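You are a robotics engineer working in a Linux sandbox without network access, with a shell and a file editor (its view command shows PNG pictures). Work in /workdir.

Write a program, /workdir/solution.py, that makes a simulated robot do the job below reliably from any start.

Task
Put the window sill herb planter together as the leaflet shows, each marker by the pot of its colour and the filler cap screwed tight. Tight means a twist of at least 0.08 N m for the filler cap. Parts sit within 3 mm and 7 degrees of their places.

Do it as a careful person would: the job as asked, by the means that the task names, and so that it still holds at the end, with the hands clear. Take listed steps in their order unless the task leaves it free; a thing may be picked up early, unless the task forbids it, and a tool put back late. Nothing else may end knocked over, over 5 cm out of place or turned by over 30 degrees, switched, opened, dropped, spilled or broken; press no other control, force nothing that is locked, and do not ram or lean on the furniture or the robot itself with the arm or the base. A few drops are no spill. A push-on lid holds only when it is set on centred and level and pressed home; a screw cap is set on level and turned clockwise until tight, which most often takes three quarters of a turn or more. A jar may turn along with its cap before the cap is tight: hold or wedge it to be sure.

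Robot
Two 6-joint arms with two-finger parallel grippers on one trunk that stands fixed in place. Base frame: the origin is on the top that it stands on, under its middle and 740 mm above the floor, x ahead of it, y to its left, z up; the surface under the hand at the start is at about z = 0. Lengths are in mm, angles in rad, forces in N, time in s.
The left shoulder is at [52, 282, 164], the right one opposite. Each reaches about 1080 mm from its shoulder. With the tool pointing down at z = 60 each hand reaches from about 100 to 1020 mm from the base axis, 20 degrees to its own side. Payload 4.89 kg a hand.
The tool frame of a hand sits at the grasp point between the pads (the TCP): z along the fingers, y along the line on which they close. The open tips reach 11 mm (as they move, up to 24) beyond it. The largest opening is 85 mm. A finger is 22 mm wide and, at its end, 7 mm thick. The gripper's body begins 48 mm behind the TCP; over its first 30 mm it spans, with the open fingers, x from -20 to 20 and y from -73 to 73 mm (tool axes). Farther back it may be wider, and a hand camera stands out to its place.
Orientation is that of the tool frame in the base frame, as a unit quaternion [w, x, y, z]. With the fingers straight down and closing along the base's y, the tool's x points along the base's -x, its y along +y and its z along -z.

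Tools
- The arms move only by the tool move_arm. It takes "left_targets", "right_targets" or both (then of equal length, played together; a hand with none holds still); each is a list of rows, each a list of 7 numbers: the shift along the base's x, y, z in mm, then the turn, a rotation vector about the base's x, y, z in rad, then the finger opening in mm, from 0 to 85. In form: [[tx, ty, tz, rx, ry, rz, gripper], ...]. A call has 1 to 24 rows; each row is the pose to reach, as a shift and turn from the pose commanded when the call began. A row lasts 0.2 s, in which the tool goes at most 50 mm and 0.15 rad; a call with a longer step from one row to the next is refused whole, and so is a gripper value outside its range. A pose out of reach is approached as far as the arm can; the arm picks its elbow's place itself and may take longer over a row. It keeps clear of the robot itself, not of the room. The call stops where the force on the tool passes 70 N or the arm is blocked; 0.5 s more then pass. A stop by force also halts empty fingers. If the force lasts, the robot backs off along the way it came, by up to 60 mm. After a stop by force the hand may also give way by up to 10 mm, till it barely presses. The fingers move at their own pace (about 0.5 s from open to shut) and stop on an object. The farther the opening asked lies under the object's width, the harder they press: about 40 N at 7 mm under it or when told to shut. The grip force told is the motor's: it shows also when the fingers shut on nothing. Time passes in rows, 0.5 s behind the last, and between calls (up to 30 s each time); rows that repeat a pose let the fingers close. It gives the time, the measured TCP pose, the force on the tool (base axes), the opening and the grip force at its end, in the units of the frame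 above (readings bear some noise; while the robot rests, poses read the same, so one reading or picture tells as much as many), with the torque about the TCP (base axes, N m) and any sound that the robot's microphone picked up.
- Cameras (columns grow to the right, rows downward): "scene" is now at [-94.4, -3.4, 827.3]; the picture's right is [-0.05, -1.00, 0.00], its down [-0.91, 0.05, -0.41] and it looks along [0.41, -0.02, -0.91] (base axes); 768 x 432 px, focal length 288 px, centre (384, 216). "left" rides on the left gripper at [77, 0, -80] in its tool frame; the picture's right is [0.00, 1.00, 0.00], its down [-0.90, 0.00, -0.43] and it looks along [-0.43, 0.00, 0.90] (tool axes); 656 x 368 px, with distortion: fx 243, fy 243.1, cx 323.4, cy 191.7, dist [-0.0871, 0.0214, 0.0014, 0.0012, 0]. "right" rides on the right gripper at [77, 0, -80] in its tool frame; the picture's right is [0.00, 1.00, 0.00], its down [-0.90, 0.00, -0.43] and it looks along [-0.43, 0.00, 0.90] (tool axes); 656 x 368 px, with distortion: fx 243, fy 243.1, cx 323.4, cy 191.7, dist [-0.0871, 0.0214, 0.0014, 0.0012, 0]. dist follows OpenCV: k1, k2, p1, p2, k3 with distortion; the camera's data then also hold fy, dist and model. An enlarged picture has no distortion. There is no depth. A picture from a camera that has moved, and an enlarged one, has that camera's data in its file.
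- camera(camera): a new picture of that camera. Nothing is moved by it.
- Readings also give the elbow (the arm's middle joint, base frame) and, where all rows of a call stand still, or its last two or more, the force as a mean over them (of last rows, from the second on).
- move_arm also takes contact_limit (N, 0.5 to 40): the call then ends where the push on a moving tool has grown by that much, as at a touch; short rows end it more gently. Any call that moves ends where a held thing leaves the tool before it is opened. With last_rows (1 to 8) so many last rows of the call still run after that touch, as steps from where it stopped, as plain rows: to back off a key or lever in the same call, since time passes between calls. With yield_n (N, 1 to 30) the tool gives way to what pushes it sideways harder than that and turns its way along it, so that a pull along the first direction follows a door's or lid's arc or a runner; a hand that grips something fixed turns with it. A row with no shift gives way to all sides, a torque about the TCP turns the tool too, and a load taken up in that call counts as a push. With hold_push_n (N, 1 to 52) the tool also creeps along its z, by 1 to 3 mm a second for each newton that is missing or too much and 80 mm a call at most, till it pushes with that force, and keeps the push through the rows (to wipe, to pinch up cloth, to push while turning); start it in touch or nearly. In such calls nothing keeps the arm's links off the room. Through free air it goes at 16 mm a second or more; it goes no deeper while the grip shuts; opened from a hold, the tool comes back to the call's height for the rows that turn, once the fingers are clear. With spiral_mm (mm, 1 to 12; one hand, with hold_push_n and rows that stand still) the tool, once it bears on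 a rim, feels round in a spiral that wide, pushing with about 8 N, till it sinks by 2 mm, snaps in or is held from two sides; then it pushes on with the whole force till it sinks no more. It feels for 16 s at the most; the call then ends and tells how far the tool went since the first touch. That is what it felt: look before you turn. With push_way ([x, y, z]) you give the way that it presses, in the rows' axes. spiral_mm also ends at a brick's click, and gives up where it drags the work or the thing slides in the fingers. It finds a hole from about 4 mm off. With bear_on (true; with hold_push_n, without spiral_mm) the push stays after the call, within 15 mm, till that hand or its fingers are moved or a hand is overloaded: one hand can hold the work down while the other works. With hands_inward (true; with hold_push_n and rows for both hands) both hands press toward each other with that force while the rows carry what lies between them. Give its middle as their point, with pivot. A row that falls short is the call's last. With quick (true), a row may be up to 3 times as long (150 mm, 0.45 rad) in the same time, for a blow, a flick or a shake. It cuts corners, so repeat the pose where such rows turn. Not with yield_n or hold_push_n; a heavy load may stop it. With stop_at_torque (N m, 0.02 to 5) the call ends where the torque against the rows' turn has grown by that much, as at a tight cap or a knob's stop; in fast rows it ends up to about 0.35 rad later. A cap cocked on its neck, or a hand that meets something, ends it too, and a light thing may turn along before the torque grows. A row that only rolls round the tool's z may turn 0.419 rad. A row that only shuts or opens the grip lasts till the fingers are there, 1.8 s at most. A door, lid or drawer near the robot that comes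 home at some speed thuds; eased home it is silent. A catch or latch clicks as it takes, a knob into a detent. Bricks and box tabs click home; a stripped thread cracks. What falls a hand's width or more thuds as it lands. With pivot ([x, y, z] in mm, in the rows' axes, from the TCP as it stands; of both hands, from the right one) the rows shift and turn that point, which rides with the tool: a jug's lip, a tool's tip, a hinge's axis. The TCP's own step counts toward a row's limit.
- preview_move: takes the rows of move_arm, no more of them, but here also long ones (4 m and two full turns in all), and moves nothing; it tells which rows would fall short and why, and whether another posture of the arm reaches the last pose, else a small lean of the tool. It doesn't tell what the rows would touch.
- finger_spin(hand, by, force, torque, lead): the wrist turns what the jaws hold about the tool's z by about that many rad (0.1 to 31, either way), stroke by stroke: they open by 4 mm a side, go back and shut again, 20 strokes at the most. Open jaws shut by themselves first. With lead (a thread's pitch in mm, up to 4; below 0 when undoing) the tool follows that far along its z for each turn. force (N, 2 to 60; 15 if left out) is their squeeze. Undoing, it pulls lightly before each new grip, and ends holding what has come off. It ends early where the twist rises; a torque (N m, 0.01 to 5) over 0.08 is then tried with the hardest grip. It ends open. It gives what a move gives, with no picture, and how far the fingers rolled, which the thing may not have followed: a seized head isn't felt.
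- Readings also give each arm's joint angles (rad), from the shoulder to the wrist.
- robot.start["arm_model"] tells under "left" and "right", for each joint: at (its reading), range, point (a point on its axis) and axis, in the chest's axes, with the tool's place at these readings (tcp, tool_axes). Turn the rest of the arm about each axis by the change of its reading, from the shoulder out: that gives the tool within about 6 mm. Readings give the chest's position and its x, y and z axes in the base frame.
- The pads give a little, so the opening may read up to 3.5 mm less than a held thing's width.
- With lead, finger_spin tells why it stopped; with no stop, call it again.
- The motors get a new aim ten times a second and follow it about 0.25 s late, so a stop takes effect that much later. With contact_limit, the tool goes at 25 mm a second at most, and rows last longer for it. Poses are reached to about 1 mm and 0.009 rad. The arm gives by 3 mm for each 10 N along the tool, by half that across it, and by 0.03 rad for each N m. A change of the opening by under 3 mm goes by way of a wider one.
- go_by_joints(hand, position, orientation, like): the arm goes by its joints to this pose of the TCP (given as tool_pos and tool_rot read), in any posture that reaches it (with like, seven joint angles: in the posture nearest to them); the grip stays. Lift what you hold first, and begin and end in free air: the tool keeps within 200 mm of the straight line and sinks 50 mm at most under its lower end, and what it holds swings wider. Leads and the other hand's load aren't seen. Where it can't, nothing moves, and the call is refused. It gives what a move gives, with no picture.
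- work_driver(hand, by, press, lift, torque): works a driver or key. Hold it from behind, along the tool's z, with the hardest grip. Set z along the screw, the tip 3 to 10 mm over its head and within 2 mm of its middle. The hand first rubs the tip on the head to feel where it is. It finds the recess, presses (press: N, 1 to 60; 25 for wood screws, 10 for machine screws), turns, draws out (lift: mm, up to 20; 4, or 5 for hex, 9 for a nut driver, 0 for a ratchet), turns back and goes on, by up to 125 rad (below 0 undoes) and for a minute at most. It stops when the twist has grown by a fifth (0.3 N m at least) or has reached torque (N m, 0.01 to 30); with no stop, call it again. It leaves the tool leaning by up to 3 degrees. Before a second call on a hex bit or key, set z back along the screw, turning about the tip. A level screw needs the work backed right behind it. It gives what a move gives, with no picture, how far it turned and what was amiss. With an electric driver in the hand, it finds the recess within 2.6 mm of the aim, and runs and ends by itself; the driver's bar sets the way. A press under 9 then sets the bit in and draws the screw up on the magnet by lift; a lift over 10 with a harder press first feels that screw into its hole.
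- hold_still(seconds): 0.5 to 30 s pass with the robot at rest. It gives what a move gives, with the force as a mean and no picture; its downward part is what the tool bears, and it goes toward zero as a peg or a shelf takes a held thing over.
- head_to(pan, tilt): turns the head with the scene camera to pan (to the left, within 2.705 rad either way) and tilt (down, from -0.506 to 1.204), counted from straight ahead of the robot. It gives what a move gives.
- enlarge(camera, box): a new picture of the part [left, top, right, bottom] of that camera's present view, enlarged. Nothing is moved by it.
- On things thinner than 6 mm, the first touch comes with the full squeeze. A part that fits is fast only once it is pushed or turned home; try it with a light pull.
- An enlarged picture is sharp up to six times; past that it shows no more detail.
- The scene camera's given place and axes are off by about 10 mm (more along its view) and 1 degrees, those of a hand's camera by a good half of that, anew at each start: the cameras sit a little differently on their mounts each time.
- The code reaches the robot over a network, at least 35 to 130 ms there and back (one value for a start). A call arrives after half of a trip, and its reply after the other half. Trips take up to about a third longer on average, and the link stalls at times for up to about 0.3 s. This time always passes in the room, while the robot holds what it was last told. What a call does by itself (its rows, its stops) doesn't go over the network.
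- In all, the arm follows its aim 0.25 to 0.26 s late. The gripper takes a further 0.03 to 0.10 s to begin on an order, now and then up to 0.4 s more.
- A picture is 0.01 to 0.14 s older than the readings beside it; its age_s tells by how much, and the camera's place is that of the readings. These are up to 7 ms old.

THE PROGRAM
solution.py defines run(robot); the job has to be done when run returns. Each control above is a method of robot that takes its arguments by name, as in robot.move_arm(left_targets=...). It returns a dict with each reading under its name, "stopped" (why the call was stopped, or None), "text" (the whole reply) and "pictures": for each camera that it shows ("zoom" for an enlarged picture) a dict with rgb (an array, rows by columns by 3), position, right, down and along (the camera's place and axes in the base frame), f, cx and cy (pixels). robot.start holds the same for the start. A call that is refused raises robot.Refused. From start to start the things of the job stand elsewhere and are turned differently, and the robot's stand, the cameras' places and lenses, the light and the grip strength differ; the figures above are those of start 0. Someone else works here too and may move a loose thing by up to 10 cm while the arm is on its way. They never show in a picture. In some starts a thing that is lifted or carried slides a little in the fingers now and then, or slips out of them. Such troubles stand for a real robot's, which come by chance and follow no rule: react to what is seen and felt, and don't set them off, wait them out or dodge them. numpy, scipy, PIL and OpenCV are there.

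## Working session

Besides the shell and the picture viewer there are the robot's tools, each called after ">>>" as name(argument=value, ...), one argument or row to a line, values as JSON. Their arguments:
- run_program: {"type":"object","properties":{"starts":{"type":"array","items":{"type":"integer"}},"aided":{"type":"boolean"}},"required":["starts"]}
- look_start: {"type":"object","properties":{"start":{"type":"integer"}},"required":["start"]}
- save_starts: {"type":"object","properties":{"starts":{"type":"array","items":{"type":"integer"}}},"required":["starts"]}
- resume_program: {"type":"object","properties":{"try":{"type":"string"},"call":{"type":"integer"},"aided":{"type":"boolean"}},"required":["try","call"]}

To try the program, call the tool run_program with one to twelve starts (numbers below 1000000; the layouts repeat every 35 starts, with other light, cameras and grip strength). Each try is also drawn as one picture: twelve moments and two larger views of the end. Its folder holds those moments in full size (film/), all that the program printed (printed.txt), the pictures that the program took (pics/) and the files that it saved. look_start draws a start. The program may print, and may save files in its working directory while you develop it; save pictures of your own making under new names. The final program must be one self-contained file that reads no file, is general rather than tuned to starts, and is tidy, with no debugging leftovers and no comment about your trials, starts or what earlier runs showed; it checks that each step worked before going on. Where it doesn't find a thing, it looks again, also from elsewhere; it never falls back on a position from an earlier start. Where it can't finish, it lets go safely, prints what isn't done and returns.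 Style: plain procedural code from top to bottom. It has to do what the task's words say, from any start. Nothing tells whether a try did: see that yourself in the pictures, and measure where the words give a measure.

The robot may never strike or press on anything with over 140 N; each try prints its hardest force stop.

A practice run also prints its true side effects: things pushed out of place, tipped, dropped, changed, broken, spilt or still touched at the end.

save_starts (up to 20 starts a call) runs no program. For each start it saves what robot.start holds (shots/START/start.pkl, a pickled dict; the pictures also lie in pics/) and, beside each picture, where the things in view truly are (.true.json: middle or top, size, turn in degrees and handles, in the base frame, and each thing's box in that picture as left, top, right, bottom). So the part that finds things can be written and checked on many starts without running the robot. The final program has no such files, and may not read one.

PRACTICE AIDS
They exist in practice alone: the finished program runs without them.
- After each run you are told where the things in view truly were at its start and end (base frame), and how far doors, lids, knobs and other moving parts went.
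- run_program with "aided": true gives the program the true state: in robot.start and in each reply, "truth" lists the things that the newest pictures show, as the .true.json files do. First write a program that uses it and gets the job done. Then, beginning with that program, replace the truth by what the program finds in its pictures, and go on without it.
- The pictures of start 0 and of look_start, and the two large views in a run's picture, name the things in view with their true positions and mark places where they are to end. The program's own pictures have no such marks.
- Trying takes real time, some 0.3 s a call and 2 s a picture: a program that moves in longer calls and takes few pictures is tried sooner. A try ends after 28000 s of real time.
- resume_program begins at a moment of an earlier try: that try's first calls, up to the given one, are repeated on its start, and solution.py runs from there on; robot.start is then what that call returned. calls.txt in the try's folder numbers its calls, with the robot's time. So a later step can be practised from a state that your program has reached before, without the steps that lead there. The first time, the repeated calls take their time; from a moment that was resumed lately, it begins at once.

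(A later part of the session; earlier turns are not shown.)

```bash
cd /workdir && cat src/d_job.py
```

```text
# ---------------------------------------------------------------- finding the parts

LOOKOUTS = {"right": ((400, -300, 1.57), (330, -60, 1.57), (330, -60, 2.9)),
            "left": ((400, 330, -1.57), (330, 250, 0.0), (330, 130, -2.4))}

# The colour to look for from above, the height at which it shows, the height of the
# part's own origin, and in how many steps of 5 degrees the part's looks repeat.
SIGNS = {"lid": ("wood", 13, 13, 72), "trough": ("white", 60, 0, 36), "holder": ("wood", 26, 0, 36),
         "cap": ("blue", 12, 0, 1), "chives pot": ("yellow", 52, 0, 1), "sage pot": ("purple", 56, 0, 1),
         "basil pot": ("green", 56, 0, 1), "cup": ("black", 57, 0, 1)}


def part_of(kind):
    return next(part for part in now.parts if part["kind"] == kind)


def on_table(part):
    """How freely a part may shift and turn on a level surface."""
    return [8, 8, 0, 0, 0, 0.1 if has_sides(part) else 0]


def has_sides(part):
    return part["kind"] in ("lid", "trough", "holder") or "marker" in part["kind"]


def survey():
    """Pictures of the whole table from above, taken by the hands that are empty."""
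    shots = []
    for hand, lookouts in LOOKOUTS.items():
        if held_by(hand) is None:
            now.grip[hand] = 0
            for x, y, yaw in lookouts:
                travel(hand, hand_pose([x, y, 380], yaw))
                shots.append(shoot(hand))
    return shots


def best_views(part, shots, start, spread, reach=14):
    """The part's pose in the shot that agrees best, and how well the two best shots agree."""
    views = sorted((fit(part, [shot], spread, reach=reach, start=start) for shot in shots), key=lambda view: -view[1])
    return views[0][0], (views[0][1] + views[1][1]) / 2


def pick_out(part, shots):
    """Sets the part's pose to its likeliest place in the shots, or to None."""
    colour, z, origin, turns = SIGNS[part["kind"]]
    if part["seated"]:
        z = origin = LID_TOP
    part["pose"] = None
    follow_carriers()
    attitudes = [pose_at(z=origin, yaw=step * np.pi / 36) for step in range(turns)]
    ranked = []
    for score, start in candidates(part, shots, attitudes, colour, z, count=5):
        pose, quality = best_views(part, shots, start, on_table(part))
        if part["kind"] == "holder":
            pose, quality = max((stocked(part, pose @ pose_at(yaw=yaw), shots) for yaw in (0, np.pi)), key=lambda way: way[1])
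        if score > 0.03 and quality > 0.35:
            ranked.append((score ** (0.5 if SHAPES[part["kind"]]["body"] else 3) * quality, pose))
    part["pose"] = max(ranked, key=lambda entry: entry[0])[1] if ranked else None
    follow_carriers()


def stocked(holder, pose, shots):
    """The holder's pose, and how well the coloured parts that should stand in it show there."""
    holder["pose"] = pose
    follow_carriers()
    stock = [part for part in now.parts if part["carrier"] is holder and part["kind"] != "tube"]
    quality = np.mean([best_views(part, shots, part["pose"], [2, 2, 0, 0, 0, 0], reach=3.5)[1] for part in stock])
    holder["pose"] = None
    follow_carriers()
    return pose, quality


def calibrate(hand):
    """Looks at the lid from three places to learn how the camera sits on the hand."""
    lid, side = part_of("lid"), SIDE[hand]
    x, y = np.clip(lid["pose"][:2, 3] + [40, 0], [260, -140], [330, 140])
    shots = []
    for point, yaw in (([x, y - 75 * side, 160], 0), ([x, y + 75 * side, 220], 0), ([x - 20, y, 190], -1.9 * side)):
        move(hand, between(hand, now.aim[hand], hand_pose(point, yaw))) if shots else travel(hand, hand_pose(point, yaw))
        shots.append(shoot(hand))
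    if fit_mount(hand, lid, shots) > 0.75:
        now.calibrated.add(hand)
    else:
        now.mount[hand] = np.eye(4)


def find_parts():
    """Surveys the table and finds every part that stands on it; the first time, also sets up the cameras."""
    shots = survey()
    if len(now.calibrated) < 2:
        pick_out(part_of("lid"), shots)
        for hand in HANDS:
            if hand not in now.calibrated and part_of("lid")["pose"] is not None:
                calibrate(hand)
        if len(now.calibrated) < 2:
            raise Trouble("the lid was not seen well enough")
    loose = [part for part in now.parts if part["carrier"] is None and part["kind"] in SIGNS]
    for part in loose:
        part["pose"] = None
    for part in loose:
        if part["kind"] != "holder" or any(other["carrier"] is part for other in now.parts):
            pick_out(part, shots)
    if len(shots) == 6:
        now.unknown = carve(shots)


def look_at(hand, part, spread, reach=10, margin=14):
    """Measures the part closely; tells whether it was there."""
    shot = shoot(hand, surroundings(part, margin))
    pose, quality = fit(part, [shot], spread, reach=reach)
    pose, quality = fit(part, [shot], spread, reach=2.5, start=pose)
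    if quality < 0.45:
        return False
    part["pose"] = pose
    if part["carrier"] is not None:
        part["offset"] = inverse(part["carrier"]["pose"]) @ pose
    follow_carriers()
    return True


# ---------------------------------------------------------------- picking up

# spots: where the pads meet the part; width: its width there; opening: that of the fingers on their way down;
# bite: how far the fingertips reach past the spot; depth: how far the part sinks into its place.
HOLDS = {"lid": dict(spots=[(8, POT_Y, -3), (-68, POT_Y, -3)], width=30.3, opening=62, bite=8, depth=7),
         "cap": dict(spots=[(0, 0, 10)], width=31, opening=48, bite=7, depth=6),
         "tube": dict(spots=[(0, 0, 68)], width=20.4, opening=38, bite=12, depth=53),
         "stick": dict(spots=[(0, 0, 87)], width=12.6, opening=30, bite=9, depth=76),
         "cup": dict(spots=[(0, 0, 52)], width=51.2, opening=68, bite=13, depth=44)}
for herb in HERBS:
    HOLDS[herb + " pot"] = dict(spots=[(0, 0, 57)], width=45.5, opening=62, bite=10 if herb == "chives" else 13, depth=50)
    HOLDS[herb + " marker"] = dict(spots=[(0, 0, 31)], width=34.2, opening=46, bite=10, depth=18)
YAWS = np.arange(24) * np.pi / 12
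LEANS = (0, 0.26, -0.26, 0.44, -0.44, 0.6)


def grasp_pose(part, spot, yaw, lean):
    hold = HOLDS[part["kind"]]
    if has_sides(part):
        yaw = yaw + yaw_of(part["pose"]) + np.pi / 2
    pose = hand_pose(apply(part["pose"], spot), yaw, lean) @ pose_at(z=hold["bite"] - fingertip(hold["width"]))
    lowest = apply(pose, [[x, 0, fingertip(hold["width"])] for x in (-11, 11)])[:, 2].min()
    return shifted(pose, z=max(2 - lowest, 0))


def seat_pose(part):
    """Where the part belongs, in the base frame."""
    if part["kind"] != "lid":
        return part_of("lid")["pose"] @ part["seat"]
    trough = part_of("trough")["pose"]
    return trough @ pose_at(z=LID_TOP, yaw=0 if np.cos(yaw_of(trough) + 1.05) > 0 else np.pi)


def best_setting(hand, part, offset):
    """The cheapest turn in which the hand can set the part into its place, and its cost."""
    seat = seat_pose(part)
    obstacles = [(cloud[cloud[:, 2] > seat[2, 3] + HOLDS[part["kind"]]["depth"] + 3], weight)
                 for cloud, weight in obstacles_near(seat[:3, 3], part)]
    facing = yaw_of(seat) + np.pi / 2
    settings = []
    for turn in [0] if has_sides(part) else YAWS + facing - heading(seat @ inverse(offset)):
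        pose = seat @ pose_at(yaw=turn) @ inverse(offset)
        settings.append((crowding(pose, HOLDS[part["kind"]]["width"] + 9, obstacles) + strain(hand, pose)
                         + 3 * (1 - np.cos(heading(pose) - facing)), turn))
    return min(settings)


def plan_grasp(part):
    """The hand, spot, yaw and lean that leave the most room at both ends of the part's way."""
    hold = HOLDS[part["kind"]]
    obstacles = obstacles_near(part["pose"][:3, 3], part)
    plans, setting_costs = [], {}
    for spot in hold["spots"]:
        for yaw in (0, np.pi) if has_sides(part) else YAWS:
            for lean in LEANS:
                pose = grasp_pose(part, spot, yaw, lean)
                cost = crowding(pose, hold["opening"], obstacles) + 25 * abs(lean) + 4 * hold["spots"].index(spot)
                for hand in HANDS:
                    key = (hand, spot, yaw * has_sides(part), lean)
                    if key not in setting_costs:
                        setting_costs[key] = best_setting(hand, part, inverse(pose) @ part["pose"])[0]
                    plans.append((cost + strain(hand, pose) + setting_costs[key], hand, spot, yaw, lean))
    for _, hand, *grasp in sorted(plans)[:60]:
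        make_room_for(hand)
        if open_route(hand, grasp_pose(part, *grasp)):
            return hand, grasp
    raise Trouble(f"no hand reaches the {part['kind']}")


def pick_up(part):
    """Looks at the part once more from just above, grips it and lifts it; gives the hand."""
    hold = HOLDS[part["kind"]]
    hand, grasp = plan_grasp(part)
    now.grip[hand] = hold["opening"]
    clear = skin(part)[:, 2].max() - apply(part["pose"], grasp[0])[2] + hold["bite"] + 12
    travel(hand, shifted(grasp_pose(part, *grasp), z=max(clear + 20, 75)))
    if not look_at(hand, part, on_table(part)):
        part["pose"] = None
        raise Trouble(f"the {part['kind']} is no longer where it was seen")
    goal = grasp_pose(part, *grasp)
    settle(hand, shifted(goal, z=clear), within=1.5)
    if feel_down(hand, tool(hand)[2, 3] - goal[2, 3], force=5, stride=5) and tool(hand)[2, 3] > goal[2, 3] + 2.5:
        raise Trouble(f"the fingers met something on their way to the {part['kind']}")
    correct(hand, goal, within=0.8)
    set_grip(hand, 0)
    if abs(opening_of(hand) - hold["width"]) > 3.5:
        set_grip(hand, hold["opening"])
        raise Trouble(f"the fingers missed the {part['kind']}")
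    offset = inverse(tool(hand)) @ part["pose"]
    part["home"] = tool(hand)
    part["spot"] = grasp[0]
    attach(part, hand, shifted(offset, y=-apply(offset, grasp[0])[1]))
    move(hand, between(hand, now.aim[hand], shifted(now.aim[hand], z=30), stride=8))
    return hand


# ---------------------------------------------------------------- putting in

def measure_hold(hand, part):
    """Measures how the part sits in the fingers, where it may have slid or tipped."""
    slid = np.vstack([skin(part), skin(part) - [0, 0, 15]])
    shot = shoot(hand, slid)
    pivot = pose_at(*apply(part["pose"], part["spot"]), heading(tool(hand)))
    spread = [0.4, 0.3, 5, 0.01, 0.08, 0.01 * has_sides(part)]
    if part["kind"] == "lid":
        spread = [3, 1, 5, 0.03, 0.08, 0.05]
    pose, quality = fit(part, [shot], spread, pivot, reach=3.5)
    for drop in (6, 12, 18, 24) if quality < 0.6 else ():
        other, agreement = fit(part, [shot], spread, shifted(pivot, z=-drop), 5, shifted(part["pose"], z=-drop))
        if agreement > quality + 0.05:
            pose, quality = other, agreement
    if quality > 0.35:
        attach(part, hand, inverse(tool(hand)) @ pose)


def aim_at_seat(hand, part):
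    """Brings the held part over its place and measures both; gives the tool's pose with the part seated."""
    turn = best_setting(hand, part, part["offset"])[1]
    depth = HOLDS[part["kind"]]["depth"]
    goal = seat_pose(part) @ pose_at(yaw=turn) @ inverse(part["offset"])
    if part["kind"] == "lid":
        base = part_of("trough")
        travel(hand, shifted(goal, *(-25 * goal[:2, 0]), 125))
    else:
        base = part_of("lid")
        travel(hand, shifted(goal, z=depth + 32))
    measure_hold(hand, part)
    if not look_at(hand, base, on_table(base), margin=8):
        base["pose"] = None
        raise Trouble(f"the {base['kind']} is no longer where it was seen")
    goal = seat_pose(part) @ pose_at(yaw=turn) @ inverse(part["offset"])
    settle(hand, shifted(goal, z=depth + 9), part["offset"][:3, 3], within=1)
    measure_hold(hand, part)
    if part["kind"] != "lid":
        look_at(hand, base, on_table(base), reach=2.5, margin=8)
    return seat_pose(part) @ pose_at(yaw=turn) @ inverse(part["offset"])


def put_in(hand, part):
    """Lowers the held part into its place, feeling for the opening if it meets the rim, and lets go."""
    depth = HOLDS[part["kind"]]["depth"]
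    entered = depth - min(depth / 2, 6)
    for _ in range(3):
        goal = aim_at_seat(hand, part)
        settle(hand, shifted(goal, z=depth + 3), part["offset"][:3, 3])
        feel_down(hand, depth + 8, force=4, stride=3)
        if tool(hand)[2, 3] - goal[2, 3] > entered:
            follow(hand, [now.aim[hand]] * 3, hold_push_n=8, spiral_mm=4, push_way=[0, 0, -1])
        gap = tool(hand)[2, 3] - goal[2, 3]
        if gap <= entered:
            if gap > 2:
                feel_down(hand, gap + 3, force=7, stride=3)
            return let_go(hand, part)
        rise(hand, 25)
    raise Trouble(f"the {part['kind']} does not go in")


def let_go(hand, part):
    width = opening_of(hand)
    attach(part, None)
    set_grip(hand, min(width + (22 if part["kind"] == "lid" else 9), 85))
    move(hand, between(hand, now.aim[hand], shifted(now.aim[hand], z=24), stride=8)
         + between(hand, shifted(now.aim[hand], z=24), shifted(now.aim[hand], z=90)))


def check_seated(hand, part):
    """Looks whether the part that was just let go sits level and fully down in its place."""
    if part["kind"] != "lid":
        look_at(hand, part_of("lid"), on_table(part_of("lid")), reach=5, margin=8)
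    seat = part["pose"] = seat_pose(part)
    play = 2 if part["kind"] == "lid" else 0.5
    if not look_at(hand, part, [play, play, 5, 0.05, 0.05, 0.02 * has_sides(part)], reach=5, margin=6):
        part["pose"] = None
        raise Trouble(f"the {part['kind']} is not in its place")
    off = inverse(seat) @ part["pose"]
    if part["kind"] != "cap" and (off[2, 3] > 3.5 or tilt_of(off) > (0.012 if part["kind"] == "lid" else 0.11)):
        raise Trouble(f"the {part['kind']} stands proud of its place")
    part["seated"] = True
    if part["kind"] == "lid":
        part["pose"] = pose_at(*part["pose"][:2, 3], LID_TOP, yaw_of(part["pose"]))
        attach(part_of("trough"), part, pose_at(z=-LID_TOP))
    else:
        attach(part, part_of("lid"), part["seat"])


def install(part):
    base = part_of("trough" if part["kind"] == "lid" else "lid")
    if part["pose"] is None or base["pose"] is None:
        find_parts()
    for wanted in (part, base):
        if wanted["pose"] is None:
            raise Trouble(f"the {wanted['kind']} was not found")
    hand = part["carrier"] if isinstance(part["carrier"], str) else pick_up(part)
    put_in(hand, part)
    check_seated(hand, part)


def screw_cap(cap):
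    """One hand holds the lid down while the other turns the cap tight."""
    lid, hand, helper = part_of("lid"), "right", "left"
    facing = yaw_of(lid["pose"]) + np.pi / 2
    now.grip[helper] = 0
    travel(helper, hand_pose(apply(lid["pose"], [-136, -22, 60]), facing - 0.8))
    if not look_at(helper, lid, on_table(lid), margin=8):
        lid["pose"] = None
        raise Trouble("the lid is no longer where it was seen")
    settle(helper, hand_pose(apply(lid["pose"], [-136, -22, fingertip(0) + 5]), facing - 0.8), within=1.5)
    if not feel_down(helper, 10, force=3, stride=2):
        raise Trouble("the lid was not felt")
    follow(helper, [now.aim[helper]] * 4, hold_push_n=12, bear_on=True)
    now.busy.discard(helper)
    try:
        now.grip[hand] = 46
        travel(hand, shifted(grasp_pose(cap, (0, 0, 9), facing, 0), z=70))
        look_at(hand, lid, on_table(lid), reach=5, margin=8)
        goal = grasp_pose(cap, (0, 0, 9), facing, 0)
        settle(hand, shifted(goal, z=22), within=0.8)
        feel_down(hand, tool(hand)[2, 3] - goal[2, 3], force=5)
        correct(hand, goal)
        rolled = 0
        for _ in range(4):
            reply = note(now.robot.finger_spin(hand=hand, by=9, force=20, torque=0.15, lead=3))
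            now.aim[hand] = tool(hand)
            if reply["stopped"]:
                break
        set_grip(hand, 48)
        rise(hand, 24)
        set_grip(hand, 0)
        feel_down(hand, 16, force=3, stride=2)
        print("cap top", tool(hand)[2, 3] - fingertip(0), np.degrees(heading(tool(hand)) - facing))
        now.grip[hand] = 48
        rise(hand, 70)
    finally:
        now.busy.add(helper)
        rise(helper, 60)
    cap["seat"] = pose_at(*NECK, 0)
    check_seated(hand, cap)
    if "torque" not in (reply["stopped"] or ""):
        raise Trouble("the cap did not come tight")


# ---------------------------------------------------------------- the job

def new_part(kind, seat=None, carrier=None, socket=None):
    part = dict(kind=kind, pose=None, seat=seat and pose_at(*seat), seated=False, carrier=carrier,
                offset=socket and pose_at(*socket))
    now.parts.append(part)
    return part


def leaflet_steps():
    """Makes the list of parts and gives the steps in the leaflet's order."""
    lid = new_part("lid")
    new_part("trough")
    holder = new_part("holder")
    cap = new_part("cap", (*NECK, 6))
    gauge = [new_part("tube", (*GAUGE, -53), holder, TUBE_SOCKET), new_part("stick", (*GAUGE, -48), holder, STICK_SOCKET)]
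    markers = [new_part(herb + " marker", (HERB_X[herb], SLOT_Y, -18), holder, MARKER_SOCKETS[herb]) for herb in HERBS]
    pots = [new_part(herb + " pot", (HERB_X[herb], POT_Y, -35)) for herb in HERBS]
    cups = [new_part("cup", (x, POT_Y, -44)) for x in reversed(HERB_X.values())]
    return [(install, lid), (install, cap), (screw_cap, cap)] + [(install, part) for part in gauge + cups + pots + markers]


def attempt(step, part):
    """Tries a step several times; tells whether it worked."""
    for _ in range(5):
        try:
            step(part)
            return True
        except (Trouble, now.robot.Refused) as trouble:
            print(f"{part['kind']}: {trouble}")
    return False


def run(robot):
    now.robot, now.readings, now.parts = robot, dict(robot.start), []
    now.gain, now.calibrated, now.busy = {}, set(), set(HANDS)
    now.mount = {hand: np.eye(4) for hand in HANDS}
    now.aim = {hand: tool(hand) for hand in HANDS}
    now.grip = {hand: 85 for hand in HANDS}
    now.lens = {hand: dict(robot.start["pictures"][hand]) for hand in HANDS}
    for hand, lens in now.lens.items():
        lens["place"] = inverse(tool(hand)) @ camera_frame(lens)
    now.unknown = np.full((len(ROOM_X), len(ROOM_Y)), 280, np.float32)

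    steps = leaflet_steps()
    while steps and attempt(*steps[0]):
        steps.pop(0)
    for hand in list(now.busy):
        park(hand)
    print("Not done: " + ", ".join(part["kind"] for _, part in steps) if steps else "The planter is put together.")
```

```bash
cd /workdir && cat src/dev.py build.py ed.py show.py off.py
```

```text
# ================= development wrapper (not part of the final program)
import pickle, time, traceback, copy
np.set_printoptions(suppress=True, linewidth=200, precision=1)
DEV = dict(log=open("dev.txt", "w"), fits=[], truth=[], n=0, shots=0)
NAME = {'trough':'planter trough','lid':'planter lid','holder':'parts holder','cap':'filler cap','tube':'gauge tube','stick':'float stick','cup':'wick cup'}
def L(*a):
    print(f"[{DEV['n']} {now.readings.get('clock',0):.0f}s]", *a, file=DEV['log'], flush=True)
def true_of(part, pose):
    ts=[t for t in DEV['truth'] if t['name']==NAME.get(part['kind'],part['kind'])]
    if not ts or pose is None: return ''
    pts=skin(dict(kind=part['kind'],pose=pose)); c=(pts.min(0)+pts.max(0))/2
    t=min(ts,key=lambda t:np.linalg.norm(np.array(t['centre'])-c))
    y=f" dyaw {np.degrees(wrap(yaw_of(pose)-np.radians(t['yaw']))):.1f}" if has_sides(part) else ''
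    return f"err {c[:2]-t['centre'][:2]} dfoot {pts[:,2].min()-t['foot_top_z'][0]:.1f}{y} tilt {np.degrees(tilt_of(pose)):.1f}/{t['tilt']} true {t['centre']}"
class Spy:
    def __init__(s, r): s.r=r; s.start=r.start; s.Refused=r.Refused
    def __getattr__(s, name):
        def call(**kw):
            try: rep=getattr(s.r,name)(**kw)
            except s.r.Refused as e:
                L('REFUSED',name,e); raise
            if name!='preview_move': DEV['n']+=1
            if rep.get('truth') and name in('enlarge','camera'): DEV['truth']=rep['truth']
            extra=[l[:230] for l in rep['text'].split('\n') if l and not l.startswith(('clock','left_','right_','chest','head','left joints','right joints','truth','zoom','picture'))]
            opts={k:v for k,v in kw.items() if not k.endswith('targets')}
            if name=='preview_move':
                if 'every row' not in rep['text']: L('   preview',list(kw)[0][0],np.array(list(kw.values())[0][-1]),rep['text'][:200].replace('\n',' '))
            elif name!='enlarge':
                h='left' if 'left_targets' in kw or kw.get('hand')=='left' else 'right'
                if opts or extra or rep['stopped']:
                    L('   ',name,h[0],opts,np.array(rep[h+'_tool_pos']),'w',rep[h+'_width'],'F',rep[h+'_force'],[e for e in extra if 'changed by as much' not in e],'TOUCH' if 'changed by as much' in str(rep['stopped']) else '')
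            return rep
        return call
def wrap_fn(name, before=None, after=None):
    f=globals()[name]
    def g(*a,**k):
        if before: before(*a,**k)
        r=f(*a,**k)
        if after: after(r,*a,**k)
        return r
    globals()[name]=g
def lite(parts): return [dict(kind=p['kind'],pose=p['pose']) for p in parts]
def after_fit(r, part, shots, spread, frame=None, reach=10, start=None):
    DEV['q']=r[1]; DEV['pose']=r[0]; DEV.setdefault('qs',[]).append(round(float(r[1]),2))
def keep(tag, part, init):
    s=DEV['shot']; DEV['fits'].append(dict(tag=tag,kind=part['kind'],index=[p is part for p in now.parts].index(True),init=init,pose=part['pose'],shot=s['id'],parts=lite(now.parts),truth=DEV['truth'],qs=DEV['qs'],n=DEV['n'],spot=part.get('spot')))
def after_shot(r, hand, picture, *a):
    r['id']=len(DEV.setdefault('pics',[])); DEV['shot']=r
    DEV['pics'].append(dict({k:v for k,v in r.items() if k!='rgb'},png=cv2.imencode('.png',picture['rgb'])[1],truth=DEV['truth'],n=DEV['n']))
def pre(hand, part, *a, **k): DEV['init']=part['pose']; DEV['qs']=[]; DEV['off']=part['offset']
def after_look(r, hand, part, *a, **k):
    L('  look',hand[0],part['kind'],'OK' if r else 'FAIL',DEV['qs'],'moved',DEV['pose'][:3,3]-DEV['init'][:3,3],true_of(part,DEV['pose']),'#',DEV['shot']['id']); keep('look',part,DEV['init'])
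def after_hold(r, hand, part):
    L('  hold',part['kind'],DEV['qs'],'w',opening_of(hand),'moved',part['pose'][:3,3]-DEV['init'][:3,3],true_of(part,part['pose']),'#',DEV['shot']['id']); keep('hold',part,DEV['init'])
wrap_fn('fit',after=after_fit); wrap_fn('new_shot',after=after_shot); wrap_fn('look_at',pre,after_look); wrap_fn('measure_hold',pre,after_hold)
wrap_fn('pick_out',after=lambda r,p,s:L(' found',p['kind'],None if p['pose'] is None else true_of_all(p,s)))
def true_of_all(p,shots):
    t=DEV['truth']; DEV['truth']=[x for s in shots for x in DEV['pics'][s['id']]['truth']]; o=true_of(p,p['pose']) or p['pose'][:3,3]; DEV['truth']=t; return o
wrap_fn('fit_mount',after=lambda r,h,l,s:L(' mount',h,round(r,2),now.mount[h][:3,3],turn_between(np.eye(4),now.mount[h])*1000,'lid',l['pose'][:2,3],np.degrees(yaw_of(l['pose'])).round(2)))
wrap_fn('plan_grasp',after=lambda r,p:L(' plan',p['kind'],p['pose'][:3,3],r[0],r[1][0],'yaw',round(np.degrees(r[1][1])),'lean',r[1][2]))
wrap_fn('install',before=lambda p:L('INSTALL',p['kind'])); wrap_fn('screw_cap',before=lambda p:L('SCREW'))
wrap_fn('aim_at_seat',after=lambda r,h,p:L('  goal',r[:3,3],'yaw',round(np.degrees(heading(r)))))
wrap_fn('pick_up',after=lambda r,p:L('  gripped',opening_of(r),now.readings[r+'_gripper_force']))
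_print=print
def print(*a,**k):
    if 'file' not in k: L('SAY',*a)
    _print(*a,**k)
core_run=run
def run(robot):
    t0=time.time(); now.readings={}
    try: core_run(Spy(robot))
    except Exception:
        L(traceback.format_exc()); _print(traceback.format_exc()[-600:])
    L('real',round(time.time()-t0))
    pickle.dump(dict(fits=DEV['fits'],pics=DEV.get('pics'),gain=now.gain,mount=now.mount,unknown=now.unknown),open('dev.pkl','wb'))
import sys
s=''.join(open(f'/workdir/src/{n}.py').read() for n in('a_shapes','b_vision','c_motion','d_job'))
if 'final' not in sys.argv: s+=open('/workdir/src/dev.py').read()
for a in sys.argv[1:]:
    if a.endswith('.py'): s+=open(a).read()
compile(s,'solution.py','exec'); open('/workdir/solution.py','w').write(s); print(len(s.split('\n')),'lines')
def sub(name, old, new, count=1):
    p=f'/workdir/src/{name}.py'; s=open(p).read()
    assert s.count(old)>=1, ('missing', old[:60])
    assert count!=1 or s.count(old)==1, ('multiple', old[:60])
    open(p,'w').write(s.replace(old,new))
def fn(name, func, new):
    import re
    p=f'/workdir/src/{name}.py'; s=open(p).read()
    m=re.search(r'^def '+func+r'\(.*?(?=^\S|\Z)', s[:], re.S|re.M) 
    start=s.index('def '+func+'('); rest=s[start:]; lines=rest.split('\n'); k=1
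    while k<len(lines) and (lines[k]=='' or lines[k][0]==' '): k+=1
    while lines[k-1]=='': k-=1
    end=start+len('\n'.join(lines[:k]))
    open(p,'w').write(s[:start]+new.strip('\n')+s[end:])
"""python3 show.py RUN id id ... : overlays of logged fits"""
from off import *
def load(run):
    d=pickle.load(open(f'/workdir/runs/{run}/dev.pkl','rb')); now.gain=d['gain']; now.mount=d['mount']; now.calibrated=set(HANDS); now.unknown=d['unknown']; return d
def shot_of(d,i):
    s=dict(d['pics'][i]); s['rgb']=cv2.imdecode(s['png'],1).astype(np.float32)*now.gain[s['hand']]; return s
def setup(d,f):
    now.parts=[dict(p,carrier=None) for p in f['parts']]; return now.parts[f['index']], shot_of(d,f['shot'])
if __name__=='__main__':
    ims=[]
    for a in sys.argv[1:]:
        if '_' in a: d=load(a); continue
        fs=[f for f in d['fits'] if f['shot']==int(a)]
        if fs:
            part,s=setup(d,fs[0]); part['pose']=part['pose'] if part['pose'] is not None else fs[0]['init']; im=draw(s,[part])
        else: im=np.ascontiguousarray(np.clip(shot_of(d,int(a))['rgb']*1.15,0,255).astype(np.uint8)[...,::-1])
        cv2.putText(im,a,(4,16),0,.6,(255,255,255),2); ims.append(im)
    mont(ims,'/workdir/v/m.png',min(3,len(ims)),520)
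import sys,pickle,json,time
exec(open('/workdir/src/a_shapes.py').read()+open('/workdir/src/b_vision.py').read())
np.set_printoptions(suppress=True,linewidth=200,precision=2)
from mont import mont
def reset():
    now.gain={}; now.mount={h:np.eye(4) for h in HANDS}; now.calibrated=set(); now.parts=[]
def old_shots(run,width=None):
    out=[]
    for s in pickle.load(open(f'/workdir/runs/{run}/shots.pkl','rb')):
        if s['hand']=='scene': continue
        T=pose_at(*s['pose'][0]); T[:3,:3]=s['pose'][1]
        sh=new_shot(s['hand'],s['pic'],T,width or 0); sh['tag']=s['tag']; sh['truth']=s.get('truth'); out.append(sh)
    return out
def start_truth(n):
    d={}
    for c in('scene','left','right'):
        j=json.load(open(f'/workdir/shots/{n}/pics/000_{c}.true.json')); j=j if isinstance(j,list) else j['things']
        for t in j: d[(t['name'],tuple(t['centre']))]=t
    return list(d.values())
NAME={'trough':'planter trough','lid':'planter lid','holder':'parts holder','cap':'filler cap','tube':'gauge tube','stick':'float stick','cup':'wick cup'}
def err(kind,pose,truth):
    ts=[t for t in truth if t['name']==NAME.get(kind,kind)]
    if not ts: return 'no truth'
    t=min(ts,key=lambda t:np.hypot(*(np.array(t['centre'][:2])-pose[:2,3])))
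    return np.r_[pose[:2,3]-t['centre'][:2], np.degrees(wrap(yaw_of(pose)-np.radians(t['yaw']))) if kind in('lid','trough','holder') or 'marker' in kind else 0].round(1)
def draw(shot,parts,scale=1,span=2.5):
    im=np.ascontiguousarray(np.clip(shot['rgb']*1.15,0,255).astype(np.uint8)[...,::-1])
    fv=free_view(shot); im[cv2.morphologyEx(fv,cv2.MORPH_GRADIENT,np.ones((2,2)))>0]=(0,120,120)
    im=cv2.resize(im,None,fx=scale,fy=scale,interpolation=cv2.INTER_CUBIC)
    for p in parts:
        pts,n,miss,px,nv=measure_edges(p,shot,cover(p,shot),span)
        sh=SHAPES[p['kind']]
        al=np.vstack(([silhouette(p,shot)[0]] if sh['body'] else [])+([sharp_edges(p,shot)[0]] if 'edges' in sh else []))
        for q in project(shot,al): cv2.circle(im,tuple(np.clip((q+.5)*scale*16-8,-1e6,1e6).astype(int).tolist()),12,(0,0,255),-1,cv2.LINE_AA,4)
        for q,m,x in zip(project(shot,pts),miss,px):
            cv2.circle(im,tuple(((q+.5)*scale*16-8).astype(int).tolist()),16,(0,255,0) if abs(m)<.7 or abs(x)<1 else (0,255,255),-1,cv2.LINE_AA,4)
    return im
```

```bash
cd /workdir && cat runs/015_start0/dev.txt | cut -c1-260; ls runs; ls shots/0 shots/0/pics
```

```text
[0 0s] INSTALL lid
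[15 29s]  found lid err [-0.9 -4. ] dfoot -0.0 dyaw 0.3 tilt 0.0/0 true [219.0, 8.0, 13.0]
[22 41s]  mount left 0.96 [ 0.3  1.7 -2.8] [-0.2 -3.1 17.5] lid [219.    7.1] 86.12
[29 55s]  mount right 0.99 [-0.1  5.9 -2.5] [ 3.1 -5.1 -1.1] lid [219.2   8.4] 86.18
[29 55s]  found lid err [ 1.1 -0.2] dfoot -0.0 dyaw 0.1 tilt 0.0/0 true [219.0, 8.0, 13.0]
[29 55s]  found trough err [ 0.3 -0.3] dfoot -0.0 dyaw -179.8 tilt 0.0/0 true [387.0, -38.0, 33.0]
[29 55s]  found holder err [ 0.3 -0.2] dfoot -0.0 dyaw 0.4 tilt 0.0/0 true [442.0, -310.0, 14.0]
[29 55s]  found cap err [ 1.  -0.1] dfoot -0.0 tilt 0.0/0 true [202.0, -221.0, 8.0]
[29 55s]  found basil pot err [-0.7 -2.1] dfoot -0.0 tilt 0.0/0 true [525.0, 325.0, 51.0]
[29 55s]  found sage pot err [ 1.4 -2.6] dfoot -0.0 tilt 0.0/0 true [414.0, 193.0, 51.0]
[29 55s]  found chives pot err [0.3 0.7] dfoot -0.0 tilt 0.0/0 true [335.0, 189.0, 54.0]
[29 55s]  found cup err [ 1.9 -1.1] dfoot -0.0 tilt 0.0/0 true [339.0, 291.0, 30.0]
[29 55s]  found cup err [ 1.2 -0.7] dfoot -0.0 tilt 0.0/0 true [161.0, 225.0, 30.0]
[29 55s]  found cup err [ 1.5 -0.7] dfoot -0.0 tilt 0.0/0 true [62.0, 230.0, 30.0]
[29 55s]  plan lid [220.1   7.8  13. ] right (8, 10, -3) yaw 0 lean 0
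[31 67s]   look r lid OK [1.0, 1.0] moved [-0.5  0.6 -0. ] err [0.5 0.4] dfoot -0.0 dyaw 0.2 tilt 0.0/0 true [219.0, 8.0, 13.0] # 12
[33 68s]     move_arm r {'contact_limit': 5} [211.1  16.7  26.9] w 62.6 F [0.1, -0.1, -0.5] [] 
[36 74s]   gripped 30.5 39.1
[39 81s]   hold lid [0.96] w 30.5 moved [ 1.   0.  -2.2] err [1.  0.6] dfoot -0.4 dyaw 0.0 tilt 0.2/0 true [413.0, -39.0, 194.0] # 13
[40 81s]   look r trough OK [0.96, 0.96] moved [-0.4  0.3 -0. ] err [-0.1 -0. ] dfoot -0.0 dyaw -179.8 tilt 0.0/0 true [387.0, -38.0, 33.0] # 14
[42 83s]   hold lid [0.81] w 30.5 moved [0.2 0.1 0.8] err [ 0.5 -0. ] dfoot 0.2 dyaw 0.0 tilt 0.2/0 true [387.0, -38.0, 88.0] # 15
[42 83s]   goal [396.5 -45.9  85.6] yaw 1
[46 86s]     move_arm r {'contact_limit': 4} [396.8 -46.1  85.5] w 30.5 F [0.2, 0.4, 1.8] [] TOUCH
[49 91s]   look r lid OK [0.96, 0.96] moved [ 0.2 -0.2 -0.1] err [ 1.1 -0.2] dfoot -0.1 dyaw 0.2 tilt 0.0/0 true [386.0, -38.0, 72.0] # 16
[49 91s] INSTALL cap
[49 91s]  plan cap [ 203.  -221.1   -0. ] right (0, 0, 10) yaw 15 lean 0.26
[51 94s]   look r cap OK [0.95, 0.95] moved [-0.7 -0.  -0. ] err [ 0.3 -0.1] dfoot -0.0 tilt 0.0/0 true [202.0, -221.0, 8.0] # 17
[53 95s]     move_arm r {'contact_limit': 5} [ 205.8 -220.6   26.5] w 48.5 F [-0.2, 0.9, -0.2] [] 
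[55 100s]   gripped 31.6 39.6
[57 102s]   hold cap [0.98] w 31.6 moved [-0.1  0.1 -0. ] err [0.3 0.1] dfoot 0.0 tilt 0.3/0 true [371.0, -151.0, 125.0] # 18
[58 102s]   look r lid OK [0.93, 0.93] moved [ 0.  -0.5 -0. ] err [ 1.2 -0.7] dfoot -0.0 dyaw 0.1 tilt 0.0/0 true [386.0, -38.0, 72.0] # 19
[60 104s]   hold cap [0.98] w 31.6 moved [-0.5  0.1  0.1] err [0.5 0.2] dfoot -0.1 tilt 2.0/0 true [370.0, -153.0, 102.0] # 20
[61 104s]   look r lid OK [0.9, 0.9] moved [-0.2  0.2 -0. ] err [ 1.  -0.6] dfoot -0.0 dyaw 0.2 tilt 0.0/0 true [386.0, -38.0, 72.0] # 21
[61 104s]   goal [ 374.5 -152.   104.4] yaw 1
[63 105s]     move_arm r {'contact_limit': 4} [ 375.2 -152.5  104.8] w 31.0 F [0.7, -0.5, 0.4] [] TOUCH
[66 109s]   look r lid OK [0.92, 0.92] moved [ 0.6 -0.7  0. ] err [ 0.6 -0.3] dfoot -0.0 dyaw 0.3 tilt 0.0/0 true [387.0, -39.0, 72.0] # 22
[67 109s]   look r cap OK [0.95, 0.86] moved [ 2.   0.1 -1.7] err [1.2 0.4] dfoot -3.3 tilt 6.1/0 true [372.0, -153.0, 86.0] # 23
[67 109s] SCREW
[70 116s]   look l lid OK [1.0, 1.0] moved [-1.  -0.8 -0. ] err [-0.4 -1.1] dfoot -0.0 dyaw 0.1 tilt 0.0/0 true [387.0, -39.0, 72.0] # 24
[73 118s]     move_arm l {'contact_limit': 3} [362.5  96.8  95.8] w 0.0 F [-0.9, 0.9, 0.1] [] TOUCH
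[74 120s]     move_arm l {'hold_push_n': 12, 'bear_on': True} [362.5  96.8  95.8] w 0.0 F [-2.7, 1.1, 10.9] [] 
[76 124s]   look r lid OK [0.93, 0.93] moved [1.2 1.2 0. ] err [0.8 0. ] dfoot -0.0 dyaw 0.2 tilt 0.0/0 true [387.0, -39.0, 71.0] # 25
[79 126s]     move_arm r {'contact_limit': 5} [ 373.4 -151.6  103.1] w 46.2 F [0.6, 0.2, -0.5] [] 
[82 129s]     finger_spin r {'hand': 'right', 'by': 9, 'force': 20, 'torque': 0.15, 'lead': 3} [ 372.2 -153.   100.2] w 47.2 F [0.5, 1.1, -0.3] ['fingers rolled: 9.006', 'strokes: 5'] 
[83 168s]     finger_spin r {'hand': 'right', 'by': 9, 'force': 20, 'torque': 0.15, 'lead': 3} [ 371.8 -153.3   99.3] w 46.9 F [0.9, 0.3, -0.7] ['fingers rolled: 3.665', 'strokes: 4', 'stopped: the twist at the wrist rose to the torque asked for'] 
[87 198s]     move_arm r {'contact_limit': 3} [ 371.4 -153.8  112.4] w 0.2 F [-1.1, -0.4, 0.4] [] TOUCH
[87 200s] SAY cap top 88.16364791498327 44.53449037354479
[90 202s]   look r lid OK [0.98, 0.98] moved [ 0.6 -0.7 -0. ] err [0.3 0.4] dfoot -0.0 dyaw -0.6 tilt 0.0/0 true [388.0, -40.0, 72.0] # 26
[91 202s]   look r cap OK [0.57, 0.93] moved [ 1.8  1.6 -3.5] err [1.2 0.9] dfoot -5.3 tilt 6.5/0 true [373.0, -153.0, 80.0] # 27
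[91 202s] INSTALL tube
[92 206s]  plan tube [ 473.3 -276.1    8. ] right (0, 0, 68) yaw 45 lean 0
[94 208s]   look r tube OK [0.83, 0.83] moved [0.4 0.3 0. ] err [0.7 0.2] dfoot -0.0 tilt 0.0/0 true [473.0, -276.0, 49.0] # 28
[97 210s]     move_arm r {'contact_limit': 5} [ 471.2 -276.2   88.4] w 37.9 F [0.6, 0.1, -0.1] [] 
[100 216s]   gripped 20.1 39.8
[102 219s]   hold tube [0.82] w 20.1 moved [1.  0.3 1. ] err [ 0.5 -0.1] dfoot 0.8 tilt 1.1/1 true [416.0, -149.0, 145.0] # 29
[103 219s]   look r lid OK [0.98, 0.98] moved [-0.   0.3  0. ] err [0.3 0.6] dfoot -0.0 dyaw -0.6 tilt 0.0/0 true [388.0, -40.0, 72.0] # 30
[106 221s]   hold tube [0.79] w 20.1 moved [-4.3  0.4 -0.4] err [-0.1  0.1] dfoot -0.2 tilt 3.1/1 true [417.0, -152.0, 120.0] # 31
[107 221s]   look r lid OK [0.99, 0.99] moved [-0.1  0.  -0. ] err [0.2 0.7] dfoot -0.0 dyaw -0.6 tilt 0.0/0 true [388.0, -40.0, 72.0] # 32
[107 221s]   goal [ 417.  -151.7   98.7] yaw 1
[109 222s]     move_arm r {'contact_limit': 4} [ 417.1 -151.   152.3] w 20.1 F [-0.3, -0.6, 1.1] [] TOUCH
[110 223s]     move_arm r {'hold_push_n': 8, 'spiral_mm': 4, 'push_way': [0, 0, -1]} [ 413.7 -150.5   99.8] w 20.1 F [0.0, -0.1, 1.2] ['the right tool went since the first touch: [-3.5, 0.4, -52.4]', 'stopped in row 3 (right hand): it sank and bears again, or 
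[113 239s]   look r lid OK [0.9, 0.9] moved [-0.2  1.   0. ] err [1.  0.6] dfoot -0.0 dyaw 0.0 tilt 0.0/0 true [387.0, -39.0, 72.0] # 33
[114 239s]   look r tube OK [0.91, 0.91] moved [0.1 0.5 2.9] err [-0.7  0.4] dfoot 2.7 tilt 1.6/0 true [415.0, -151.0, 60.0] # 34
[114 239s] INSTALL stick
[114 239s]  plan stick [ 471.3 -346.1    8. ] right (0, 0, 87) yaw 345 lean 0
[116 241s]   look r stick OK [0.99, 0.98] moved [-0.3  0.6 -0. ] err [0.  0.5] dfoot 0.0 tilt 0.0/0 true [471.0, -346.0, 56.0] # 35
[118 243s]     move_arm r {'contact_limit': 5} [ 470.6 -345.4  108.4] w 29.1 F [0.8, 0.0, 0.1] [] 
[121 248s]   gripped 12.8 40.0
[123 251s]   hold stick [0.88] w 12.8 moved [1.1 0.1 0. ] err [-0.5  0.1] dfoot 0.4 tilt 0.6/0 true [415.0, -151.0, 181.0] # 36
[124 251s]   look r lid OK [1.0, 1.0] moved [-0.2  0.3  0. ] err [0.8 0.9] dfoot -0.0 dyaw -0.0 tilt 0.0/0 true [387.0, -39.0, 72.0] # 37
[128 254s]   hold stick [0.9] w 12.8 moved [-0.3 -0.1 -0.4] err [0.7 0.5] dfoot -0.2 tilt 0.2/1 true [415.0, -151.0, 156.0] # 38
[129 254s]   look r lid OK [0.98, 0.98] moved [-0.2 -0.3  0. ] err [0.6 0.6] dfoot -0.0 dyaw 0.0 tilt 0.0/0 true [387.0, -39.0, 72.0] # 39
[129 254s]   goal [ 416.1 -151.3  126.8] yaw 1
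[134 257s]     move_arm r {'contact_limit': 4} [ 415.8 -151.7  142.6] w 12.8 F [-0.3, -0.4, 0.6] [] 
[135 262s]     move_arm r {'contact_limit': 4} [ 416.8 -151.6  126.7] w 12.8 F [-0.1, 0.2, 0.0] [] TOUCH
[138 267s]   look r lid OK [0.99, 0.99] moved [0.3 0.1 0. ] err [0.9 0.7] dfoot -0.0 dyaw 0.0 tilt 0.0/0 true [387.0, -39.0, 72.0] # 40
[139 267s]   look r stick OK [1.0, 1.0] moved [ 0.4 -0.1  4.1] err [-1.1  0.6] dfoot 4.0 tilt 1.6/0 true [415.0, -152.0, 72.0] # 41
[139 267s] SAY stick: the stick stands proud of its place
[139 267s] INSTALL stick
[139 267s]  plan stick [ 416.2 -150.9   28.1] right (0, 0, 87) yaw 15 lean 0
[141 269s]   look r stick OK [0.98, 0.98] moved [-0.3 -0.4 -0. ] err [-1.4  0.2] dfoot 4.0 tilt 1.6/0 true [415.0, -152.0, 72.0] # 42
[143 271s]     move_arm r {'contact_limit': 5} [ 413.3 -152.   130.6] w 30.3 F [0.2, 0.2, 0.8] [] 
[145 275s]   gripped 12.6 39.9
[147 277s]   hold stick [0.9] w 12.6 moved [-0.8 -0.  -3.3] err [0.6 0.7] dfoot 0.8 tilt 0.6/2 true [415.0, -151.0, 175.0] # 43
[148 277s]   look r lid OK [0.99, 0.99] moved [-0.2 -0.2  0. ] err [0.7 0.5] dfoot -0.0 dyaw -0.0 tilt 0.0/0 true [387.0, -39.0, 72.0] # 44
[151 279s]   hold stick [0.9] w 12.6 moved [-0.  -0.   0.2] err [-0.6 -0.2] dfoot 0.7 tilt 0.2/1 true [416.0, -151.0, 155.0] # 45
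[152 279s]   look r lid OK [0.99, 0.99] moved [-0.2 -0.  -0. ] err [0.5 0.5] dfoot -0.0 dyaw 0.0 tilt 0.0/0 true [387.0, -39.0, 72.0] # 46
[152 279s]   goal [ 415.  -151.6  129.8] yaw 1
[156 282s]     move_arm r {'contact_limit': 4} [ 414.4 -152.2  146. ] w 12.6 F [0.2, -1.1, -0.6] [] 
[157 287s]     move_arm r {'contact_limit': 4} [ 414.3 -152.3  130.8] w 12.6 F [0.1, 0.1, 1.6] [] TOUCH
[160 292s]   look r lid OK [0.98, 0.98] moved [ 0.1 -0.2 -0. ] err [0.6 0.3] dfoot -0.0 dyaw -0.0 tilt 0.0/0 true [387.0, -39.0, 72.0] # 47
[161 292s]   look r stick OK [1.0, 1.0] moved [0.3 0.1 4. ] err [-1.7 -0.4] dfoot 3.9 tilt 1.7/0 true [415.0, -151.0, 72.0] # 48
[161 292s] SAY stick: the stick stands proud of its place
[161 292s] INSTALL stick
[161 292s]  plan stick [ 415.9 -151.1   28. ] right (0, 0, 87) yaw 0 lean 0
[163 293s]   look r stick OK [1.0, 1.0] moved [-0.1  0.1 -0. ] err [-1.8 -0.3] dfoot 3.9 tilt 1.7/0 true [415.0, -151.0, 72.0] # 49
[165 295s]     move_arm r {'contact_limit': 5} [ 414.3 -151.1  128.8] w 30.5 F [-0.1, 0.0, -0.1] [] 
[168 300s]   gripped 12.8 40.3
[170 302s]   hold stick [0.91] w 12.8 moved [-0.7  0.1 -2.3] err [-0.4  0.5] dfoot 1.4 tilt 0.2/1 true [417.0, -151.0, 176.0] # 50
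[171 302s]   look r lid OK [0.98, 0.98] moved [ 0.3  0.2 -0. ] err [0.9 0.5] dfoot -0.0 dyaw 0.0 tilt 0.0/0 true [387.0, -39.0, 72.0] # 51
[173 303s]   hold stick [0.9] w 12.8 moved [-0.4 -0.2 -0.6] err [-0.6  0.5] dfoot 1.3 tilt 0.2/1 true [417.0, -152.0, 155.0] # 52
[174 303s]   look r lid OK [0.98, 0.98] moved [-0.4 -0.1 -0. ] err [0.5 0.4] dfoot -0.0 dyaw 0.0 tilt 0.0/0 true [387.0, -39.0, 72.0] # 53
[174 303s]   goal [ 415.1 -151.2  129.7] yaw 1
[178 306s]     move_arm r {'contact_limit': 4} [ 413.4 -150.3  146.5] w 12.8 F [0.6, -0.4, -0.3] [] 
[179 311s]     move_arm r {'contact_limit': 4} [ 414.6 -151.1  130.9] w 12.8 F [0.2, 0.8, 1.4] [] TOUCH
[182 316s]   look r lid OK [0.98, 0.98] moved [ 0.4  0.2 -0. ] err [0.9 0.5] dfoot -0.0 dyaw -0.0 tilt 0.0/0 true [387.0, -39.0, 72.0] # 54
[183 316s]   look r stick OK [0.98, 1.0] moved [0.4 0.2 4.3] err [-1.   0.1] dfoot 4.2 tilt 1.4/0 true [415.0, -151.0, 72.0] # 55
[183 316s] SAY stick: the stick stands proud of its place
[183 316s] INSTALL stick
[183 316s]  plan stick [ 416.2 -150.8   28.3] right (0, 0, 87) yaw 0 lean 0
[185 318s]   look r stick OK [1.0, 1.0] moved [-0.1 -0.  -0. ] err [-1.1  0.1] dfoot 4.2 tilt 1.4/0 true [415.0, -151.0, 72.0] # 56
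[187 319s]     move_arm r {'contact_limit': 5} [ 413.1 -151.1  130.6] w 30.2 F [1.0, 0.6, 0.4] [] 
[192 326s]   gripped 12.8 40.7
[194 327s]   hold stick [0.91] w 12.8 moved [-0.5 -0.3 -2.6] err [-0.5  1.1] dfoot 2.2 tilt 1.0/2 true [416.0, -152.0, 176.0] # 57
[195 327s]   look r lid OK [0.99, 0.99] moved [-0.1  0.1  0. ] err [0.8 0.7] dfoot -0.0 dyaw 0.0 tilt 0.0/0 true [387.0, -39.0, 72.0] # 58
[197 328s]   hold stick [0.91] w 12.8 moved [-0.3  0.1 -0.1] err [-0.3  0.1] dfoot 1.4 tilt 0.4/1 true [416.0, -151.0, 156.0] # 59
[198 328s]   look r lid OK [0.99, 0.99] moved [ 0.  -0.1  0. ] err [0.8 0.6] dfoot -0.0 dyaw 0.1 tilt 0.0/0 true [387.0, -39.0, 72.0] # 60
[198 328s]   goal [ 415.2 -151.5  129.2] yaw 1
[201 330s]     move_arm r {'contact_limit': 4} [ 414.9 -151.2  144.4] w 12.8 F [-0.4, -0.8, 0.1] [] 
[202 335s]     move_arm r {'contact_limit': 4} [ 415.3 -151.   130.5] w 12.8 F [0.3, 0.4, 1.1] [] TOUCH
[205 340s]   look r lid OK [0.98, 0.98] moved [ 0.  -0.2  0. ] err [0.9 0.4] dfoot -0.0 dyaw 0.0 tilt 0.0/0 true [387.0, -39.0, 72.0] # 61
[206 340s]   look r stick OK [1.0, 1.0] moved [0.3 0.1 4.1] err [-1.8 -0.1] dfoot 4.0 tilt 1.4/0 true [416.0, -151.0, 72.0] # 62
[206 340s] SAY stick: the stick stands proud of its place
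[206 340s] INSTALL stick
[206 340s]  plan stick [ 416.3 -151.    28.1] right (0, 0, 87) yaw 0 lean 0
[208 342s]   look r stick OK [0.98, 0.98] moved [-0.1  0.2 -0. ] err [-1.9  0.1] dfoot 4.0 tilt 1.4/0 true [416.0, -151.0, 72.0] # 63
[211 344s]     move_arm r {'contact_limit': 5} [ 415.3 -150.4  130.1] w 30.2 F [-0.2, 1.3, 0.0] [] 
[214 350s]   gripped 13.0 40.0
[216 351s]   hold stick [0.93] w 13.0 moved [-0.3 -0.2 -2. ] err [-0.4 -0.3] dfoot 2.4 tilt 0.2/1 true [417.0, -150.0, 176.0] # 64
[217 351s]   look r lid OK [0.99, 0.99] moved [ 0.2 -0.3 -0. ] err [1.1 0.1] dfoot -0.0 dyaw 0.1 tilt 0.0/0 true [387.0, -39.0, 72.0] # 65
[220 353s]   hold stick [0.92] w 13.0 moved [-0.2  0.2 -1.1] err [-1.2  0.1] dfoot 1.4 tilt 0.1/1 true [417.0, -152.0, 154.0] # 66
[221 353s]   look r lid OK [0.98, 0.98] moved [-0.2  0.5  0. ] err [0.9 0.6] dfoot -0.0 dyaw 0.1 tilt 0.0/0 true [387.0, -39.0, 72.0] # 67
[221 353s]   goal [ 416.4 -150.9  130.5] yaw 1
[223 354s]     move_arm r {'contact_limit': 4} [ 415.5 -151.1  147. ] w 13.0 F [0.6, -0.1, -0.1] [] 
[224 359s]     move_arm r {'contact_limit': 4} [ 416.1 -151.1  131.6] w 13.0 F [0.1, -0.5, 1.1] [] TOUCH
[227 364s]   look r lid OK [0.99, 0.99] moved [ 0.1 -0.1  0. ] err [1.1 0.6] dfoot -0.0 dyaw 0.1 tilt 0.0/0 true [387.0, -39.0, 72.0] # 68
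[228 364s]   look r stick OK [1.0, 1.0] moved [0.3 0.3 4.1] err [-1.2  0.4] dfoot 4.0 tilt 1.2/0 true [416.0, -151.0, 72.0] # 69
[228 364s] SAY stick: the stick stands proud of its place
[229 368s] SAY Not done: stick, cup, cup, cup, basil pot, sage pot, chives pot, basil marker, sage marker, chives marker
[229 368s] real 487
002_start0
003_start0
004_start0
005_start0
006_start0
007_start0
008_start0
009_start0
010_start1
010_start13
010_start15
010_start16
010_start18
010_start3
011_start1
012_start0
013_start0
014_start0
015_start0
shots/0:
pics
start.pkl

shots/0/pics:
000_left.json
000_left.png
000_left.true.json
000_right.json
000_right.png
000_right.true.json
000_scene.json
000_scene.png
000_scene.true.json
```

View /workdir/start0/pics/000_scene.png

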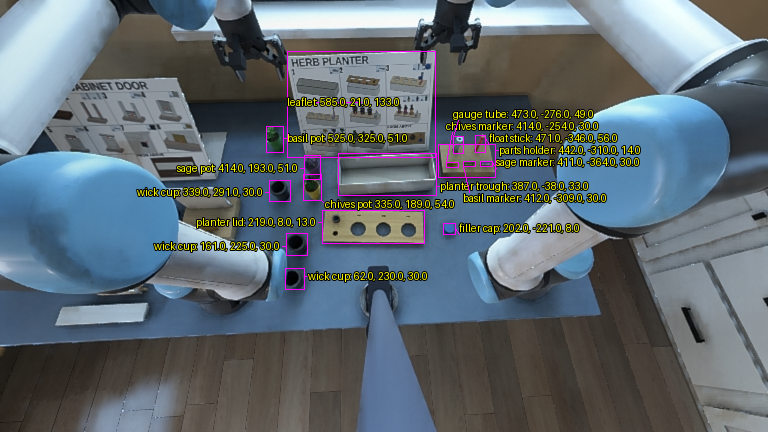

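```bash
cd /workdir && python3 show.py 015_start0 20 23 27 29 31 34 38 41 28
```

```text
(no output)
```

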